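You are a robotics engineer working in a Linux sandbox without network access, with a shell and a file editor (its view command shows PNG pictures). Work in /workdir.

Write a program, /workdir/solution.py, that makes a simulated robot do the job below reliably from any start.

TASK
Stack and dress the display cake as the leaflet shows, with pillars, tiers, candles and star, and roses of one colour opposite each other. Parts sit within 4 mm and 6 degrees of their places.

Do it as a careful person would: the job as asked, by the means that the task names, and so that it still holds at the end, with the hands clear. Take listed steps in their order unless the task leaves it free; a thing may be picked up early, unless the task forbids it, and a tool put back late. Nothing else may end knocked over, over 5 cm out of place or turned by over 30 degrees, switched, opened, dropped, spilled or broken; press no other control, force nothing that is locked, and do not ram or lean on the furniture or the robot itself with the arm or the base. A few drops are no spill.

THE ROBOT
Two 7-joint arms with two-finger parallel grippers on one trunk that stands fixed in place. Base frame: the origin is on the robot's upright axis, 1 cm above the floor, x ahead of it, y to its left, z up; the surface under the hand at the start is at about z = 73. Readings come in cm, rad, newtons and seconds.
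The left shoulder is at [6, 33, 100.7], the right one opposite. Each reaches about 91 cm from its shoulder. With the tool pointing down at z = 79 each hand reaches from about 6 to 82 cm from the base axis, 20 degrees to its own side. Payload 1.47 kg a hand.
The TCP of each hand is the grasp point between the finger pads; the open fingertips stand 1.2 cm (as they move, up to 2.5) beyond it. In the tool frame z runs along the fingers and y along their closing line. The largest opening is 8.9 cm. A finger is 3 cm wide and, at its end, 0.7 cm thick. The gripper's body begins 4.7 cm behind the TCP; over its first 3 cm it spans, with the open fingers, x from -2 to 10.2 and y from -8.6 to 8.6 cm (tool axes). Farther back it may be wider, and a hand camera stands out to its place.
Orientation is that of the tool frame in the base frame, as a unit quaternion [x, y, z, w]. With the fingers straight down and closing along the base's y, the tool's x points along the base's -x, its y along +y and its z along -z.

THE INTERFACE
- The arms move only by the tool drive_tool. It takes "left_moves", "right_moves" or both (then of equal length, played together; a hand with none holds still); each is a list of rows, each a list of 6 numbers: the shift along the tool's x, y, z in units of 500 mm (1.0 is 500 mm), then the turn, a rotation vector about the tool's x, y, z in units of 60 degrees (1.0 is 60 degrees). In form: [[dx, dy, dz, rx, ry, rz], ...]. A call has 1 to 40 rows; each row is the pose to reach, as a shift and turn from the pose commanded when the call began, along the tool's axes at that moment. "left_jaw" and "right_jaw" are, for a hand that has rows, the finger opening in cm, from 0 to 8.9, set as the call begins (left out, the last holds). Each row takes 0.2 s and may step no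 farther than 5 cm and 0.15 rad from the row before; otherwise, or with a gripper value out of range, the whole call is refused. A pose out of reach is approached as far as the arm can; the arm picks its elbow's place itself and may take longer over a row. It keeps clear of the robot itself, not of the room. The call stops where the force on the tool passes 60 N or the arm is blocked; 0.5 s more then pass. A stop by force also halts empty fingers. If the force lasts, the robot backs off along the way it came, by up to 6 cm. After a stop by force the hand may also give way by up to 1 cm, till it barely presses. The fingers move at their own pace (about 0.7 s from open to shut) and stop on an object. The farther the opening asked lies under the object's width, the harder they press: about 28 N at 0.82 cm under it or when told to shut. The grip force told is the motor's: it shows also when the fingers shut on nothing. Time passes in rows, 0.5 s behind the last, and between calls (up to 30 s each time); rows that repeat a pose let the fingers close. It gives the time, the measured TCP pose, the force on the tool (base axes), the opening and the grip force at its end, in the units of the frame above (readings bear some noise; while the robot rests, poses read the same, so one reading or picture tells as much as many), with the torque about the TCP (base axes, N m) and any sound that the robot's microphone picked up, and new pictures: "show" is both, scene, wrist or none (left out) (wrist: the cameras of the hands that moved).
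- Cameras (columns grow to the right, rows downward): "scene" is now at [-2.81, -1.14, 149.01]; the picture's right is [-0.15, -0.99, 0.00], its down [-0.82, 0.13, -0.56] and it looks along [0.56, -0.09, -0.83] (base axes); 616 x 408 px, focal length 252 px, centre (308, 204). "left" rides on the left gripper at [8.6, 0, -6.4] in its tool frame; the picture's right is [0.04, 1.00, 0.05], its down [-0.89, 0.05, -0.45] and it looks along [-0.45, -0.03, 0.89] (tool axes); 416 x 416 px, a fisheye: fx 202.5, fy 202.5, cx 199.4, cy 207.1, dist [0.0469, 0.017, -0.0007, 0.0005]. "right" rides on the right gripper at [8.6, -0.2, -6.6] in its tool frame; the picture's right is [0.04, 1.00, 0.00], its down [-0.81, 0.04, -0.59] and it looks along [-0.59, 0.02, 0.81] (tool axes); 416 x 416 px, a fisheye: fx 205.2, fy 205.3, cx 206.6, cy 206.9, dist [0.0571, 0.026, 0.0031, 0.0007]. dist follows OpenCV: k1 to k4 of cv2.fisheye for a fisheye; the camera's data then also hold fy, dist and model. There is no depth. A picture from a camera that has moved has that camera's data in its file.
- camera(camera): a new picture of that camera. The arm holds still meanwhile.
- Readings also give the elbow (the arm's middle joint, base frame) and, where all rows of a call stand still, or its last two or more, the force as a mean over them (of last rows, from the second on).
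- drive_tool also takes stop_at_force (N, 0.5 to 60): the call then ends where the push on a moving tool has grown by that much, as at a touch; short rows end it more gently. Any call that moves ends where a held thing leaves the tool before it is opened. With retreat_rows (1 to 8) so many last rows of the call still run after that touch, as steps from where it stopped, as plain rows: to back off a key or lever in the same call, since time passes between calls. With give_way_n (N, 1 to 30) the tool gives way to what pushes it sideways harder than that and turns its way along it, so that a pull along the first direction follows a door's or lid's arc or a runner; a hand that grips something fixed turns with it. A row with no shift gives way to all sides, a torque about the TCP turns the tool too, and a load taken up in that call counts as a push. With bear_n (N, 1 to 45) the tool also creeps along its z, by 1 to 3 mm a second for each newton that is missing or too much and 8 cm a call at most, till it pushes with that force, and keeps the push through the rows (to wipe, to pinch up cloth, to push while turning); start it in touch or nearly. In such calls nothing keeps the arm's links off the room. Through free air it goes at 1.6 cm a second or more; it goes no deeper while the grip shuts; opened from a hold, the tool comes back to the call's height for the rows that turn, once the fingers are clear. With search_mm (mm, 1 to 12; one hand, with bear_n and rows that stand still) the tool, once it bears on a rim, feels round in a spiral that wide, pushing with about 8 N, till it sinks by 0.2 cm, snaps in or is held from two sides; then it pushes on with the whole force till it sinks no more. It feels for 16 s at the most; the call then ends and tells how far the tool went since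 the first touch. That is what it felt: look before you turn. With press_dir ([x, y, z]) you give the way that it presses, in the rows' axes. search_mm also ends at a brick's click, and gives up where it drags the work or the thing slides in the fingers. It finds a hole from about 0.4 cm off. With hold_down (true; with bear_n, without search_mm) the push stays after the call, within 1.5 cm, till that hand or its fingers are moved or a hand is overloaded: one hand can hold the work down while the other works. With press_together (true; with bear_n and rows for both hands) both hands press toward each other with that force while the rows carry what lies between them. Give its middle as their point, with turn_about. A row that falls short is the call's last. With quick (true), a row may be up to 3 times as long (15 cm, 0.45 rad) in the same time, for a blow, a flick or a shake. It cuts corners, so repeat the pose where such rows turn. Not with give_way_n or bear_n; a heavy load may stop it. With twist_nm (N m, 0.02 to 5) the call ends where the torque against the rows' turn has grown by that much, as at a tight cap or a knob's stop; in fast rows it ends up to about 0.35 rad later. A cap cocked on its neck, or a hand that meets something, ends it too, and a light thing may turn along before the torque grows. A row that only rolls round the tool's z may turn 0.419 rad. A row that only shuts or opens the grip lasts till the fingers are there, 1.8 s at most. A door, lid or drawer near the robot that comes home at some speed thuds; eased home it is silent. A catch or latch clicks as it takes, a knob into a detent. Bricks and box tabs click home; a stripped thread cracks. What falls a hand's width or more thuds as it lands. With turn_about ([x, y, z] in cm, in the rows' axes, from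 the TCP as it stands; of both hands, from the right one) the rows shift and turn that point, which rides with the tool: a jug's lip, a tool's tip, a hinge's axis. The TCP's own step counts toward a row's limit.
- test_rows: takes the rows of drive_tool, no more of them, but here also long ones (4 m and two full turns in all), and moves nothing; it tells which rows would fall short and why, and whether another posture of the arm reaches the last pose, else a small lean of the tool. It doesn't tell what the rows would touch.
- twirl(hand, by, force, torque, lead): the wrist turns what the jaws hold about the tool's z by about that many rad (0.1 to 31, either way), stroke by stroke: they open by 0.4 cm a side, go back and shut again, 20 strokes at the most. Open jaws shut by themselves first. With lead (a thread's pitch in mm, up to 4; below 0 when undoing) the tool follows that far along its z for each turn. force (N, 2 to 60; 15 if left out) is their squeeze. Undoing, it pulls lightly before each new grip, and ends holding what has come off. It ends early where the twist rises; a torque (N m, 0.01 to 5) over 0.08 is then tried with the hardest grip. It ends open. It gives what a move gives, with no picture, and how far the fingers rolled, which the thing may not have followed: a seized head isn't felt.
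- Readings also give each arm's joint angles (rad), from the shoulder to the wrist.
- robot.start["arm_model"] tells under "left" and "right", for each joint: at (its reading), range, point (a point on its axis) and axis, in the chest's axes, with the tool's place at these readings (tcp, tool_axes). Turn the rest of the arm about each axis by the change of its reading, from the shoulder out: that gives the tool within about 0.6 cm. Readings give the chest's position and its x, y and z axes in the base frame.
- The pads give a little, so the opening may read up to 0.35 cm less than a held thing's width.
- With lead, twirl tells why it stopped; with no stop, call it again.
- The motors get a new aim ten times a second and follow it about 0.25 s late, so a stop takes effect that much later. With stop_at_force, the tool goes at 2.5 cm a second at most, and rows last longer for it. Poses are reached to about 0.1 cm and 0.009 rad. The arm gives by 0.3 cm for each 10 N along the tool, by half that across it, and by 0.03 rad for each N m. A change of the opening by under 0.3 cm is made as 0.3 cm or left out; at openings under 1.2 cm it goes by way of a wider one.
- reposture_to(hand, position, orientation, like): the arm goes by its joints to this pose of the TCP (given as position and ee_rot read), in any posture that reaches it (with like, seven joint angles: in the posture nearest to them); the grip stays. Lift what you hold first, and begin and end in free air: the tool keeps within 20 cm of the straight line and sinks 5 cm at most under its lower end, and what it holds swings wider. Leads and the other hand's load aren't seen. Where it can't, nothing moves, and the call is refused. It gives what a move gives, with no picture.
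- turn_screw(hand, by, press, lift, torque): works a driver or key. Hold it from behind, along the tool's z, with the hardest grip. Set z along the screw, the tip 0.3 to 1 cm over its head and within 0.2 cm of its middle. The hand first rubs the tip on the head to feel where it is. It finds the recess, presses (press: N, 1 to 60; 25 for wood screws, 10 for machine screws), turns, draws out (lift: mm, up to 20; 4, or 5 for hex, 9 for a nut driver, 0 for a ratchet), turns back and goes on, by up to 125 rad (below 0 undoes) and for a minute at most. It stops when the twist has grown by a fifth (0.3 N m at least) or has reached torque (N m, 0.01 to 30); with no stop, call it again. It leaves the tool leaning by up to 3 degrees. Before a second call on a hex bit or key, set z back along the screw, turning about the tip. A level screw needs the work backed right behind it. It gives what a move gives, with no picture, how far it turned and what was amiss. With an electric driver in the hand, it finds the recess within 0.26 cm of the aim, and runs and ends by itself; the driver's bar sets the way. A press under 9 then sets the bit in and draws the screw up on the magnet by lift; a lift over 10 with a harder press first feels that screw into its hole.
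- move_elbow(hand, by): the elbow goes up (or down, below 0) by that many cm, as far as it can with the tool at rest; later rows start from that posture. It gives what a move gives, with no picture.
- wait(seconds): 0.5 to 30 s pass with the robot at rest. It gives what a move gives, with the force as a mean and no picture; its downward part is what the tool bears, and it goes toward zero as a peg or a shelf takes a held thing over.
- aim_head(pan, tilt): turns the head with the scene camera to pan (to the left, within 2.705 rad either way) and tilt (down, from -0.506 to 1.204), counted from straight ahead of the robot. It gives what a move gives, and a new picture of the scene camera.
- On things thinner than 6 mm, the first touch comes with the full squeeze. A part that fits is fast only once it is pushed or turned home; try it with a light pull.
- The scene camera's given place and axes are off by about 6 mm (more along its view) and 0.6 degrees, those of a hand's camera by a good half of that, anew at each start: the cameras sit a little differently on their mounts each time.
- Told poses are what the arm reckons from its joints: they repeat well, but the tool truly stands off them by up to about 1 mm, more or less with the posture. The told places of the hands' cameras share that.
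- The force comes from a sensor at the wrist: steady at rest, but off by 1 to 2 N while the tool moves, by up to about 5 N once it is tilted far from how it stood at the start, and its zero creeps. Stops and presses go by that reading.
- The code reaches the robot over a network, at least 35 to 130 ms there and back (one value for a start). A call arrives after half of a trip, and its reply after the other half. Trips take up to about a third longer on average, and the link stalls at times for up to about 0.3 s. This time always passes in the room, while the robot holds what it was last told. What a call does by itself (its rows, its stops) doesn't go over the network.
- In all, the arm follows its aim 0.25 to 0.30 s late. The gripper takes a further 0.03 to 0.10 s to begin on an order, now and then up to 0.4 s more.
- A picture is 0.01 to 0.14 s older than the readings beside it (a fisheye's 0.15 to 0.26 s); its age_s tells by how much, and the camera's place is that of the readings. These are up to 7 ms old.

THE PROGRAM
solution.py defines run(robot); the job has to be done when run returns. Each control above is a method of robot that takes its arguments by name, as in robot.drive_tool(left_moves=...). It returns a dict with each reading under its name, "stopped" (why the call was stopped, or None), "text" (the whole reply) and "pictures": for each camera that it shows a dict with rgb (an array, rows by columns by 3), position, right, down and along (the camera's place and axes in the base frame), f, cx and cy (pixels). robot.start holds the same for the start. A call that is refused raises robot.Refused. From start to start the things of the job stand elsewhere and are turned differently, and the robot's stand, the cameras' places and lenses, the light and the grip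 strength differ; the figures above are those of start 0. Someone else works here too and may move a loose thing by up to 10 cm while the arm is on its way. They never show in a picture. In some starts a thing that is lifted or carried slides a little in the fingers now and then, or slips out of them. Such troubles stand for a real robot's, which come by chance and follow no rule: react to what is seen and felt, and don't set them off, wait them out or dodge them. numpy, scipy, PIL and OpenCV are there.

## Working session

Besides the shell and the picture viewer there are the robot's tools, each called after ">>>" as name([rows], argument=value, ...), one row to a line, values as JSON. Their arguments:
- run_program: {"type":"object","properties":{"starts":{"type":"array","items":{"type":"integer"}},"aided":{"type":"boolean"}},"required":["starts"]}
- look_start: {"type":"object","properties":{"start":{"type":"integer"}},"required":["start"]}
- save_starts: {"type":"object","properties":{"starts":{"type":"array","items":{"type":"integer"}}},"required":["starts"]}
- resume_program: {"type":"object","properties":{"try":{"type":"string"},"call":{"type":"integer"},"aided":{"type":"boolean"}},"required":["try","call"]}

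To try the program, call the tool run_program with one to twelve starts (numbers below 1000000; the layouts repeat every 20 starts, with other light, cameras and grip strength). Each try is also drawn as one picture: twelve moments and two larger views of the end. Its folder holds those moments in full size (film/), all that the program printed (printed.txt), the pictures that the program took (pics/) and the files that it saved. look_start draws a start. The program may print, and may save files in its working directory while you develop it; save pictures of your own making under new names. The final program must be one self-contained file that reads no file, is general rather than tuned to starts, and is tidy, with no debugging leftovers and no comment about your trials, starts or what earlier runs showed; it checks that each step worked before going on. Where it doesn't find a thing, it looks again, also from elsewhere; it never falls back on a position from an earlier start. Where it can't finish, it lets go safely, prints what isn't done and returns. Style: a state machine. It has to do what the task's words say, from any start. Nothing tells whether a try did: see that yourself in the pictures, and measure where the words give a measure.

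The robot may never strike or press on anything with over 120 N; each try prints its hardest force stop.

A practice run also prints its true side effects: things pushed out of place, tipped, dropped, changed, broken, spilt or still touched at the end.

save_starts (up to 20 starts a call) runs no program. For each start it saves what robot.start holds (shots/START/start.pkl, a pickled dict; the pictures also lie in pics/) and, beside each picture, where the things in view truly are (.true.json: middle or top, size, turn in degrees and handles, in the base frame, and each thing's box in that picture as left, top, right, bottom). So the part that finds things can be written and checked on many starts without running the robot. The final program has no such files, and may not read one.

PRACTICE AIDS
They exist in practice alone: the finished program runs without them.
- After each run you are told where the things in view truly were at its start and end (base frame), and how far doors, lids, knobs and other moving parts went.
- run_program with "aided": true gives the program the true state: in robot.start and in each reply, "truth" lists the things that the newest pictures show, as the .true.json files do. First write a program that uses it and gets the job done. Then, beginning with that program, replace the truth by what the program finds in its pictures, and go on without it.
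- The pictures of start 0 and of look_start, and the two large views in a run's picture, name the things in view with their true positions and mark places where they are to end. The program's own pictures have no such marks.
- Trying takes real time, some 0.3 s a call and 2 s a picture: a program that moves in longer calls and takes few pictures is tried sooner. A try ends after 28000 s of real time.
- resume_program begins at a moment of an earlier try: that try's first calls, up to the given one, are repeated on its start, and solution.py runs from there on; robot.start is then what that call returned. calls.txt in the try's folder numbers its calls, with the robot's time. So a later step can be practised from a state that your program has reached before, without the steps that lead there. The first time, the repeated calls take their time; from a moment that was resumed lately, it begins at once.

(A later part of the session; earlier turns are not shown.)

View /workdir/pics/m.png

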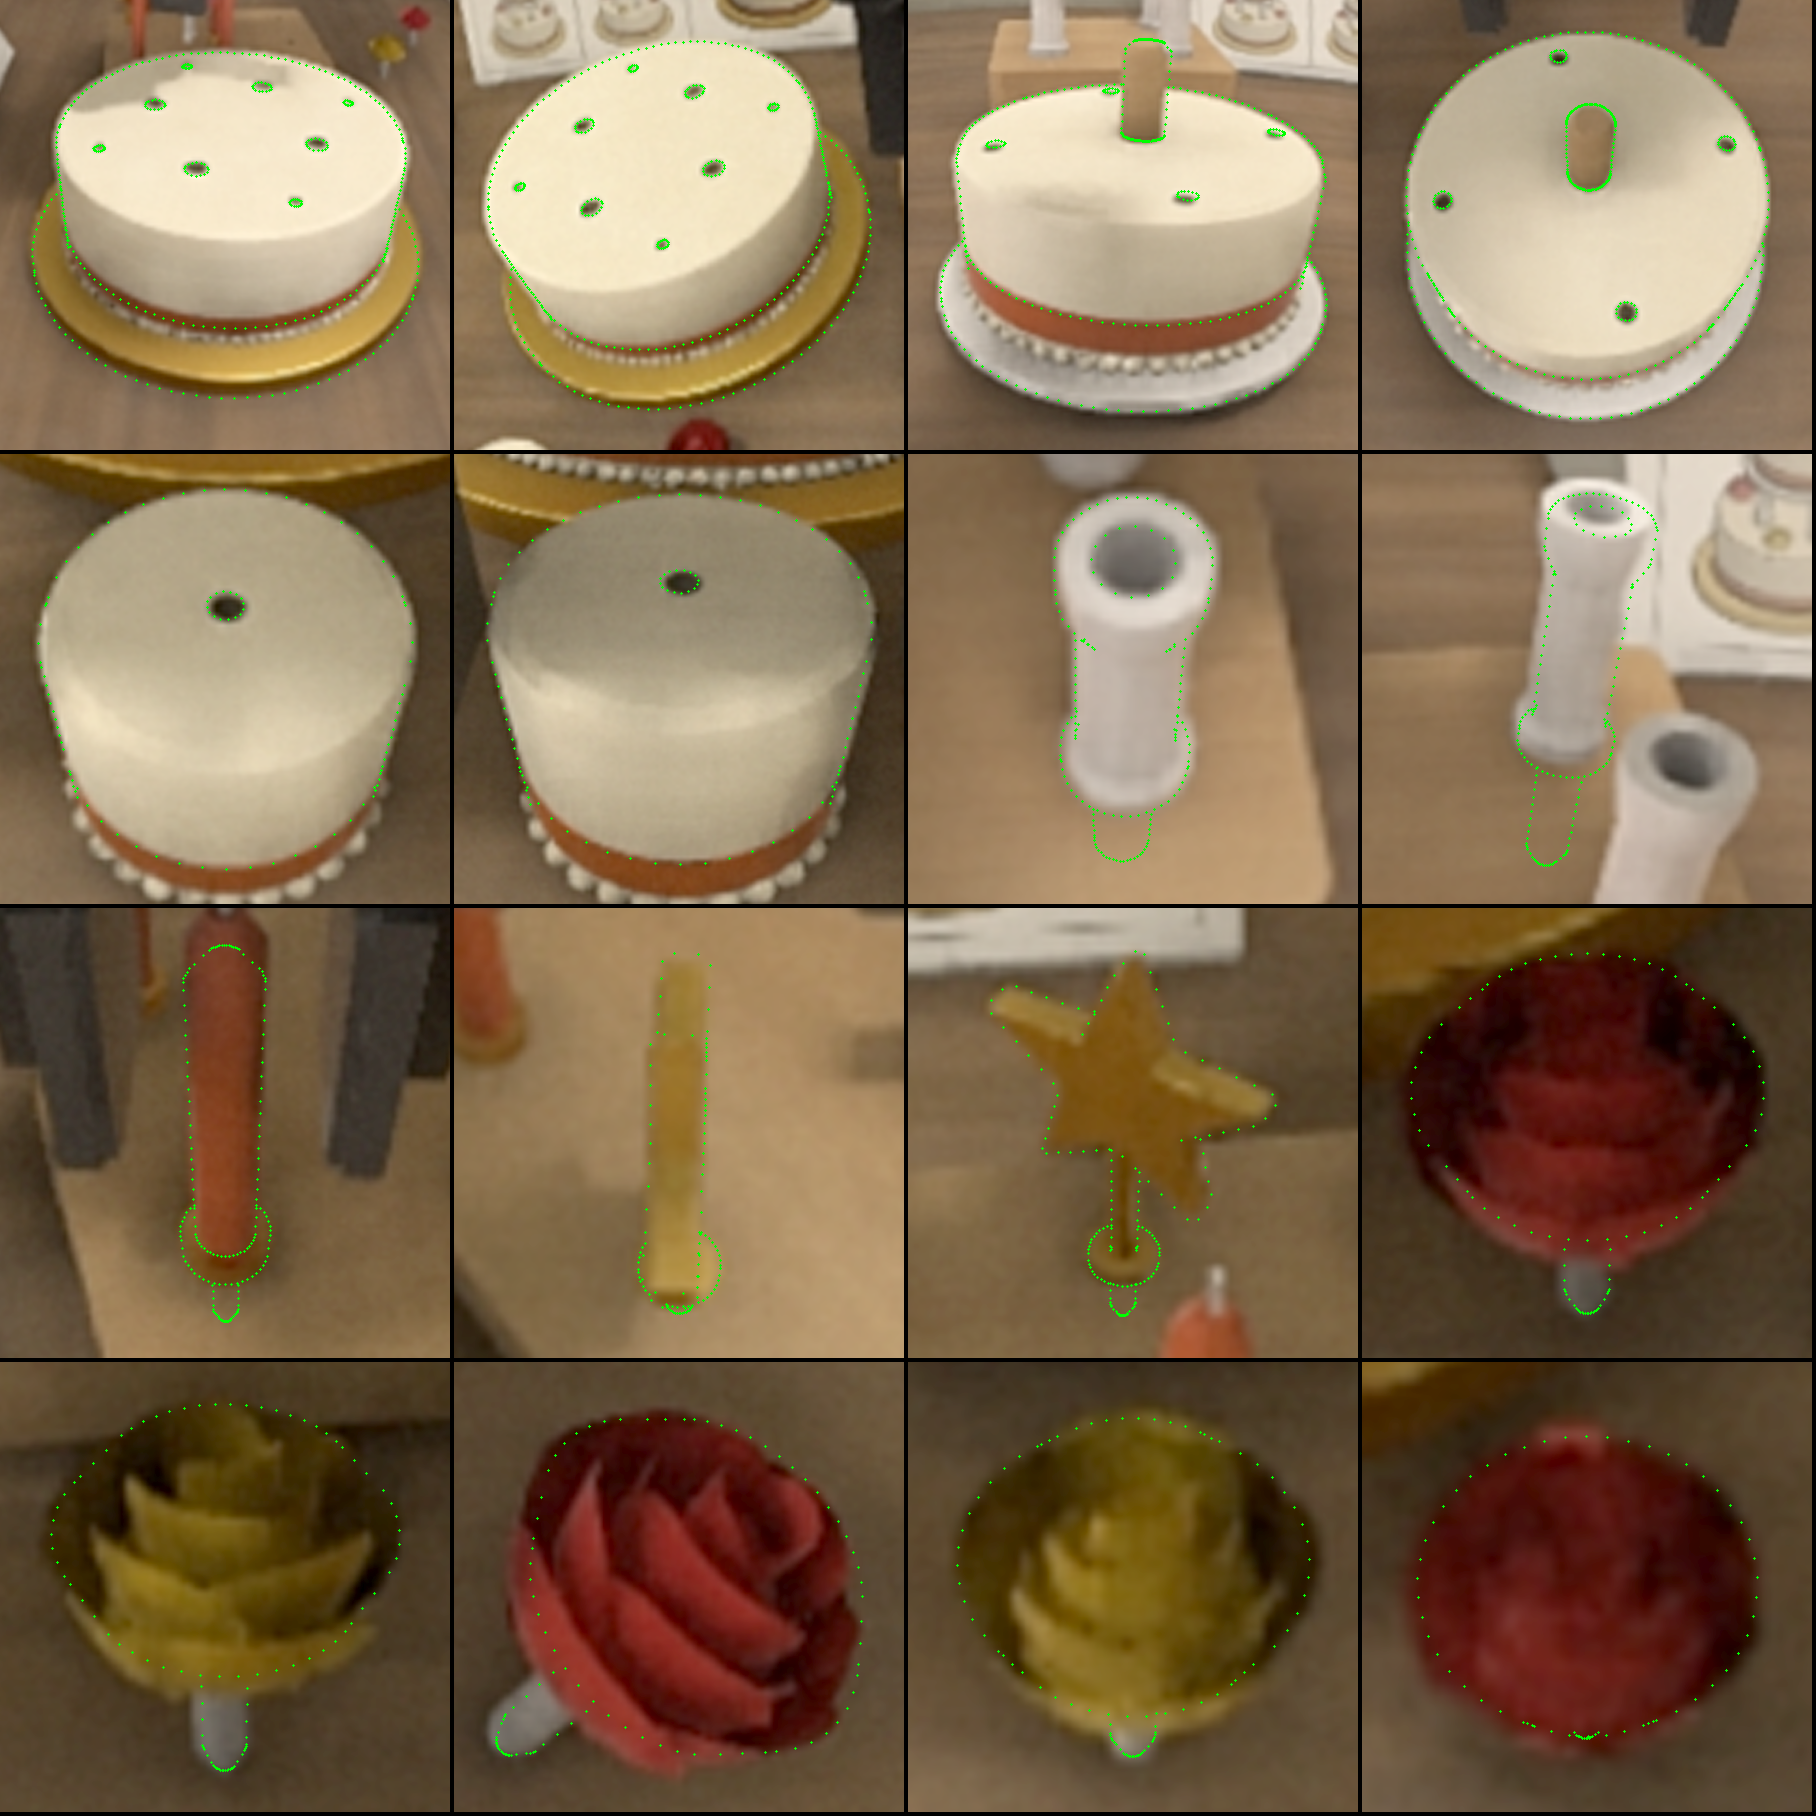

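```bash
cd /workdir && ls -la . dev src runs && cat src/00_head.py && cat src/20_shapes.py
```

```text
.:
total 48
drwxr-xr-x  8 agent agent 4096 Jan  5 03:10 .
drwxr-xr-x 22 root  root  4096 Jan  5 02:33 ..
drwxr-xr-x  2 agent agent 4096 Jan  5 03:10 dev
drwxr-xr-x  2 agent agent 4096 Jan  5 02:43 pics
drwxr-xr-x  7 agent agent 4096 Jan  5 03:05 runs
drwxr-xr-x 22 agent agent 4096 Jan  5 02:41 shots
-rw-r--r--  1 agent agent 8793 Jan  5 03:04 solution.py
drwxr-xr-x  2 agent agent 4096 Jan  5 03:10 src
drwxr-xr-x  3 agent agent 4096 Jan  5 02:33 start0
-rw-r--r--  1 agent agent  536 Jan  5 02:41 tab.py

dev:
total 64
drwxr-xr-x 2 agent agent 4096 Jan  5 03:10 .
drwxr-xr-x 8 agent agent 4096 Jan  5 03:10 ..
-rw-r--r-- 1 agent agent 1370 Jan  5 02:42 base.py
-rw-r--r-- 1 agent agent  293 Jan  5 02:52 cal0.pkl
-rw-r--r-- 1 agent agent 1486 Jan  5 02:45 cam.py
-rw-r--r-- 1 agent agent 2875 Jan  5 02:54 kin.py
-rw-r--r-- 1 agent agent  523 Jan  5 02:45 leaf.py
-rw-r--r-- 1 agent agent  676 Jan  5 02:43 mont.py
-rw-r--r-- 1 agent agent 1096 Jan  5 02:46 ortho.py
-rw-r--r-- 1 agent agent 1802 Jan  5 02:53 rect.py
-rw-r--r-- 1 agent agent  898 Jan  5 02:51 show.py
-rw-r--r-- 1 agent agent  843 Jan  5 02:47 t1.py
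-rw-r--r-- 1 agent agent  916 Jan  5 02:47 t2.py
-rw-r--r-- 1 agent agent 2624 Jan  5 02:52 t3.py
-rw-r--r-- 1 agent agent 1267 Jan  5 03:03 t4.py
-rw-r--r-- 1 agent agent 2042 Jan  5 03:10 t5.py

runs:
total 28
drwxr-xr-x 7 agent agent 4096 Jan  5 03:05 .
drwxr-xr-x 8 agent agent 4096 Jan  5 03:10 ..
drwxr-xr-x 3 agent agent 4096 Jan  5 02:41 002_start1
drwxr-xr-x 4 agent agent 4096 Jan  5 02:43 003_start0
drwxr-xr-x 4 agent agent 4096 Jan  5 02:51 004_start0
drwxr-xr-x 4 agent agent 4096 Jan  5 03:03 005_start0
drwxr-xr-x 4 agent agent 4096 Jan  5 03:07 006_start0

src:
total 24
drwxr-xr-x 2 agent agent 4096 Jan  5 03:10 .
drwxr-xr-x 8 agent agent 4096 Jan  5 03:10 ..
-rw-r--r-- 1 agent agent 2454 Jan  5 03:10 00_head.py
-rw-r--r-- 1 agent agent 9160 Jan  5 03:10 20_shapes.py
"""Stack and dress the display cake as its leaflet shows.

A state machine (class Job) surveys the table, calibrates both hand cameras on the holes of the
bottom tier and reads the leaflet. For each seat, in the leaflet's order, it then locates, grasps,
carries, aims, inserts, releases and verifies one part.

Lengths are in cm. Poses are 4x4 matrices in the base frame. A part's own frame has its origin at
the foot and z along the axis. Shapes are given at nominal size; the kit's scale is measured.
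"""
import itertools
from dataclasses import dataclass
from enum import Enum, auto

import cv2
import numpy as np
from scipy.optimize import least_squares
from scipy.spatial.transform import Rotation

UP = np.array([0.0, 0.0, 1.0])


class Trouble(Exception):
    """A step did not work out."""


# ---------------------------------------------------------------------------------- geometry

def unit(v):
    return v / (np.linalg.norm(v, axis=-1, keepdims=True) + 1e-12)


def pose(position=(0, 0, 0), rotation=np.eye(3)):
    result = np.eye(4)
    result[:3, :3], result[:3, 3] = rotation, position
    return result


def turn(axis, degrees):
    """The pose that turns about the x, y or z axis."""
    i, j = {"x": (1, 2), "y": (2, 0), "z": (0, 1)}[axis]
    result = np.eye(4)
    result[i, i] = result[j, j] = np.cos(np.radians(degrees))
    result[j, i] = np.sin(np.radians(degrees))
    result[i, j] = -result[j, i]
    return result


def twist(vector):
    """The pose for a shift (first three numbers) and a rotation vector (last three)."""
    return pose(vector[:3], Rotation.from_rotvec(vector[3:]).as_matrix())


def raised(poses, height):
    return pose(UP * height) @ poses


def apply(poses, points):
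    """Points (n, 3) moved by one pose, or by each of many."""
    return points @ np.swapaxes(poses[..., :3, :3], -1, -2) + poses[..., None, :3, 3]


def heading(frame):
    return np.degrees(np.arctan2(frame[1, 0], frame[0, 0]))


def lean(frame):
    return np.degrees(np.arccos(np.clip(frame[2, 2], -1, 1)))


def wrapped(angle, period=360):
    return (angle + period / 2) % period - period / 2


def ring(radius, count, height=0.0, first=0.0):
    angles = np.radians(first) + np.arange(count) * 2 * np.pi / count
    return np.stack([radius * np.cos(angles), radius * np.sin(angles), np.full(count, height)], 1)


def span(reach, step):
    count = int(round(reach / step))
    return np.arange(-count, count + 1) * step


# ------------------------------------------------------------------------------------ shapes

@dataclass(frozen=True)
class Kind:
    """What is known of one kind of part, at nominal size."""
    profile: tuple          # (radius, height, paint of the stretch that begins here), foot first
    holes: tuple = ()       # (ring radius, count, first angle, hole radius) in the deck
    deck: float = 0.0       # height of the face that carries other parts
    body: float = 0.0       # height of the middle of what is seen
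    peg: float = 0.0        # how far it sinks into, or onto, its seat
    grip: float = 0.0       # height at which the pads take it
    width: float = 0.0      # its width there
    period: int = 0         # degrees after which it looks the same; 0 if it is round


def rose(paint):
    return Kind(((0.12, 0, "white"), (0.21, 0.25, "white"), (0.21, 1.8, paint), (0.6, 1.85, paint),
                 (1.15, 2.3, paint), (1.4, 2.9, paint), (1.0, 3.4, paint), (0.4, 3.7, paint)),
                body=2.8, peg=1.8, grip=2.85, width=2.8)


KINDS = {
    "bottom tier": Kind(((10.5, 0, "gold"), (10.5, 0.4, "gold"), (8.9, 0.4, None), (8.55, 1.05, "ribbon"),
                         (8.55, 2.4, "cream"), (8.5, 7.0, "cream"), (8.38, 7.28, "cream"), (8.1, 7.4, "cream")),
                        holes=((6.6, 4, 0, 0.25), (4.243, 4, 45, 0.51)), deck=7.4, body=7.4, period=90),
    "middle tier": Kind(((6.2, 1.0, "white"), (6.2, 1.4, "white"), (5.55, 1.4, None), (5.25, 2.05, "ribbon"),
                         (5.25, 3.05, "cream"), (5.2, 5.6, "cream"), (5.08, 5.88, "cream"), (4.8, 6.0, "cream"),
                         (0.6, 6.0, "wood"), (0.6, 8.4, "wood"), (0.42, 8.6, "wood")),
                        holes=((4.1, 4, 0, 0.25),), deck=6.0, body=6.0, peg=1.0, grip=7.3, width=1.17, period=90),
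    "top tier": Kind(((3.05, 0.1, None), (2.85, 0.6, "ribbon"), (2.85, 1.65, "cream"), (2.8, 4.2, "cream"),
                      (2.68, 4.48, "cream"), (2.4, 4.6, "cream")),
                     holes=((0, 1, 0, 0.27),), deck=4.6, body=3.0, peg=2.6, grip=2.8, width=5.6),
    "pillar": Kind(((0.3, 0, "white"), (0.47, 0.35, "white"), (0.47, 3.5, "white"), (0.95, 3.5, "white"),
                    (0.95, 3.8, "white"), (0.72, 4.15, "white"), (0.68, 7.6, "white"), (0.9, 8.1, "white"),
                    (0.9, 8.7, "white")),
                   holes=((0, 1, 0, 0.48),), deck=8.7, body=6.5, peg=3.5, grip=7.6, width=1.75),
    "candle": Kind(((0.12, 0, "gold"), (0.21, 0.25, "gold"), (0.21, 1.8, "gold"), (0.4, 1.8, "gold"),
                    (0.66, 2.15, "gold"), (0.68, 2.6, "gold"), (0.45, 2.6, "wax"), (0.45, 7.45, "wax"),
                    (0.2, 7.8, "wax")),
                   body=5.2, peg=1.8, grip=7.0, width=0.9),
    "star": Kind(((0.12, 0, "gold"), (0.22, 0.25, "gold"), (0.22, 1.5, "gold"), (0.6, 1.5, "gold"),
                  (0.6, 1.7, "gold"), (0.22, 1.7, "gold"), (0.22, 4.5, "gold")),
                 body=5.5, peg=1.5, grip=5.7, width=0.6, period=180),
    "red rose": rose("red"),
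    "yellow rose": rose("yellow"),
}
STAR_RADII, STAR_THICKNESS, WICK = (2.4, 1.05), 0.6, 0.6


class Shape:
    """The edges that a part can show in a picture, and the solid by which it hides things."""

    def __init__(self, name, scale):
        kind = KINDS[name]
        self.name, self.scale, self.period = name, scale, kind.period
        self.deck, self.body, self.peg, self.grip, self.width = (
            scale * value for value in (kind.deck, kind.body, kind.peg, kind.grip, kind.width))
        self.holes = [(point * scale, radius * scale) for reach, count, first, radius in kind.holes
                      for point in ring(reach, count, kind.deck, first)]
        self.profile = scale * np.array([point[:2] for point in kind.profile])
        self.radius, self.height = self.profile.max(0)
        self.drums = [(min(a[0], b[0]), a[1], b[1]) for a, b in zip(self.profile, self.profile[1:]) if b[1] > a[1]]
        edges = self.turned_edges([point[2] for point in kind.profile])
        for centre, radius in self.holes:
            edges += [(centre + radius * out, np.cross(UP, out) * radius * np.pi / 8, UP, UP, -out, True, "hole")
                      for out in ring(1, 16)]
        self.plate = None
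        if name == "star":
            edges += self.plate_edges()
        if name == "candle":
            self.height += WICK * scale
        (self.points, self.tangents, self.face_a, self.face_b, self.outward, self.marked,
         self.paints) = map(np.array, zip(*edges))

    def turned_edges(self, paints):
        """Rims and side lines: (point, tangent, both faces' normals, outward, always seen, paint)."""
        count = 120 if self.radius > 4 else 48
        spokes = ring(1, count)
        corners = np.vstack([(0, self.profile[0, 1]), self.profile, (0, self.height)])
        paints = paints[:1] + paints
        normals = unit(np.diff(corners, axis=0)[:, ::-1] * (1, -1))
        edges = []
        for i, (radius, height) in enumerate(self.profile):
            marked = paints[i] != paints[i + 1] and paints[i] is not None
            if paints[i + 1] is not None and paints[i] is not None:
                for out in spokes:
                    a, b = (n[0] * out + n[1] * UP for n in normals[i:i + 2])
                    away = normals[i + 1, 1] * out - normals[i + 1, 0] * UP if marked else a + b
                    edges.append((radius * out + height * UP, np.cross(UP, out) * radius * 2 * np.pi / count,
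                                  a, b, away, marked, paints[i + 1]))
        sides = list(zip(spokes, ring(1, count, 0, -180 / count), ring(1, count, 0, 180 / count)))
        for low, high, normal, paint in zip(corners, corners[1:], normals, paints):
            pieces = int(np.ceil((high[1] - low[1]) / 0.25)) if paint else 0
            for piece in range(pieces):
                step = (high - low) / pieces
                radius, height = low + step * (piece + 0.5)
                edges += [(radius * out + height * UP, step[0] * out + step[1] * UP,
                           normal[0] * a + normal[1] * UP, normal[0] * b + normal[1] * UP, out, False, paint)
                          for out, a, b in sides]
        return edges

    def plate_edges(self):
        """The outline of the star's plate, which lies in the part's x-z plane."""
        flat = ring(1, 10, 0, 90)[:, :2] * np.tile(STAR_RADII, 5)[:, None] * self.scale
        self.plate = np.stack([flat[:, 0], np.zeros(10), flat[:, 1] + self.body], 1)
        self.radius, _, self.height = self.plate.max(0)
        across = np.array([0, STAR_THICKNESS * self.scale / 2, 0])
        sides = np.roll(self.plate, -1, 0) - self.plate
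        normals = unit(np.cross(across, sides))
        edges = []
        for i, (corner, side, normal) in enumerate(zip(self.plate, sides, normals)):
            for sign in (-1, 1):
                face = unit(sign * across)
                edges += [(corner + share * side + sign * across, side / 6, face, normal, face + normal, False, "gold")
                          for share in (np.arange(6) + 0.5) / 6]
                if i % 2 == 0:
                    edges.append((corner + sign * across / 2, across, normals[i - 1], normal,
                                  normals[i - 1] + normal, False, "gold"))
        return edges

    def hides(self, points, eye, grow):
        """Which points the solid, grown by a margin, hides from the eye (all in the part's frame)."""
        rays = eye - points
        rise = np.where(np.abs(rays[:, 2]) < 1e-9, 1e-9, rays[:, 2])
        nearest = -(points[:, :2] * rays[:, :2]).sum(1) / ((rays[:, :2] ** 2).sum(1) + 1e-12)
        hidden = np.zeros(len(points), bool)
        for radius, low, high in self.drums:
            ends = np.sort([(low - grow - points[:, 2]) / rise, (high + grow - points[:, 2]) / rise], 0).clip(0, 1)
            closest = points[:, :2] + nearest.clip(*ends)[:, None] * rays[:, :2]
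            hidden |= (ends[1] > ends[0]) & (np.linalg.norm(closest, axis=1) < radius + grow)
        if self.plate is not None:
            outer, inner = np.multiply(STAR_RADII, self.scale)
            middle = ((UP * self.body - points) * unit(rays)).sum(1)
            steps = np.maximum(middle[:, None] + span(outer, 0.12), 0)
            trace = points[:, None] + steps[..., None] * unit(rays)[:, None] - UP * self.body
            off_tip = np.abs(wrapped(np.arctan2(trace[..., 0], trace[..., 2]), 0.4 * np.pi))
            rim = outer * inner * np.sin(np.pi / 5) / (outer * np.sin(off_tip) + inner * np.sin(np.pi / 5 - off_tip))
            hidden |= ((np.hypot(trace[..., 0], trace[..., 2]) < rim + grow)
                       & (np.abs(trace[..., 1]) < STAR_THICKNESS * self.scale / 2 + grow)).any(1)
        return hidden

    def contour(self, eye):
        """Indices of the edges seen from the eye (in the part's frame)."""
        sight = eye - self.points
        front_a, front_b = (sight * self.face_a).sum(1) > 0, (sight * self.face_b).sum(1) > 0
        seen = np.flatnonzero(np.where(self.marked, front_b, front_a != front_b))
        return seen[~self.hides(self.points[seen], eye, -0.02)]
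```

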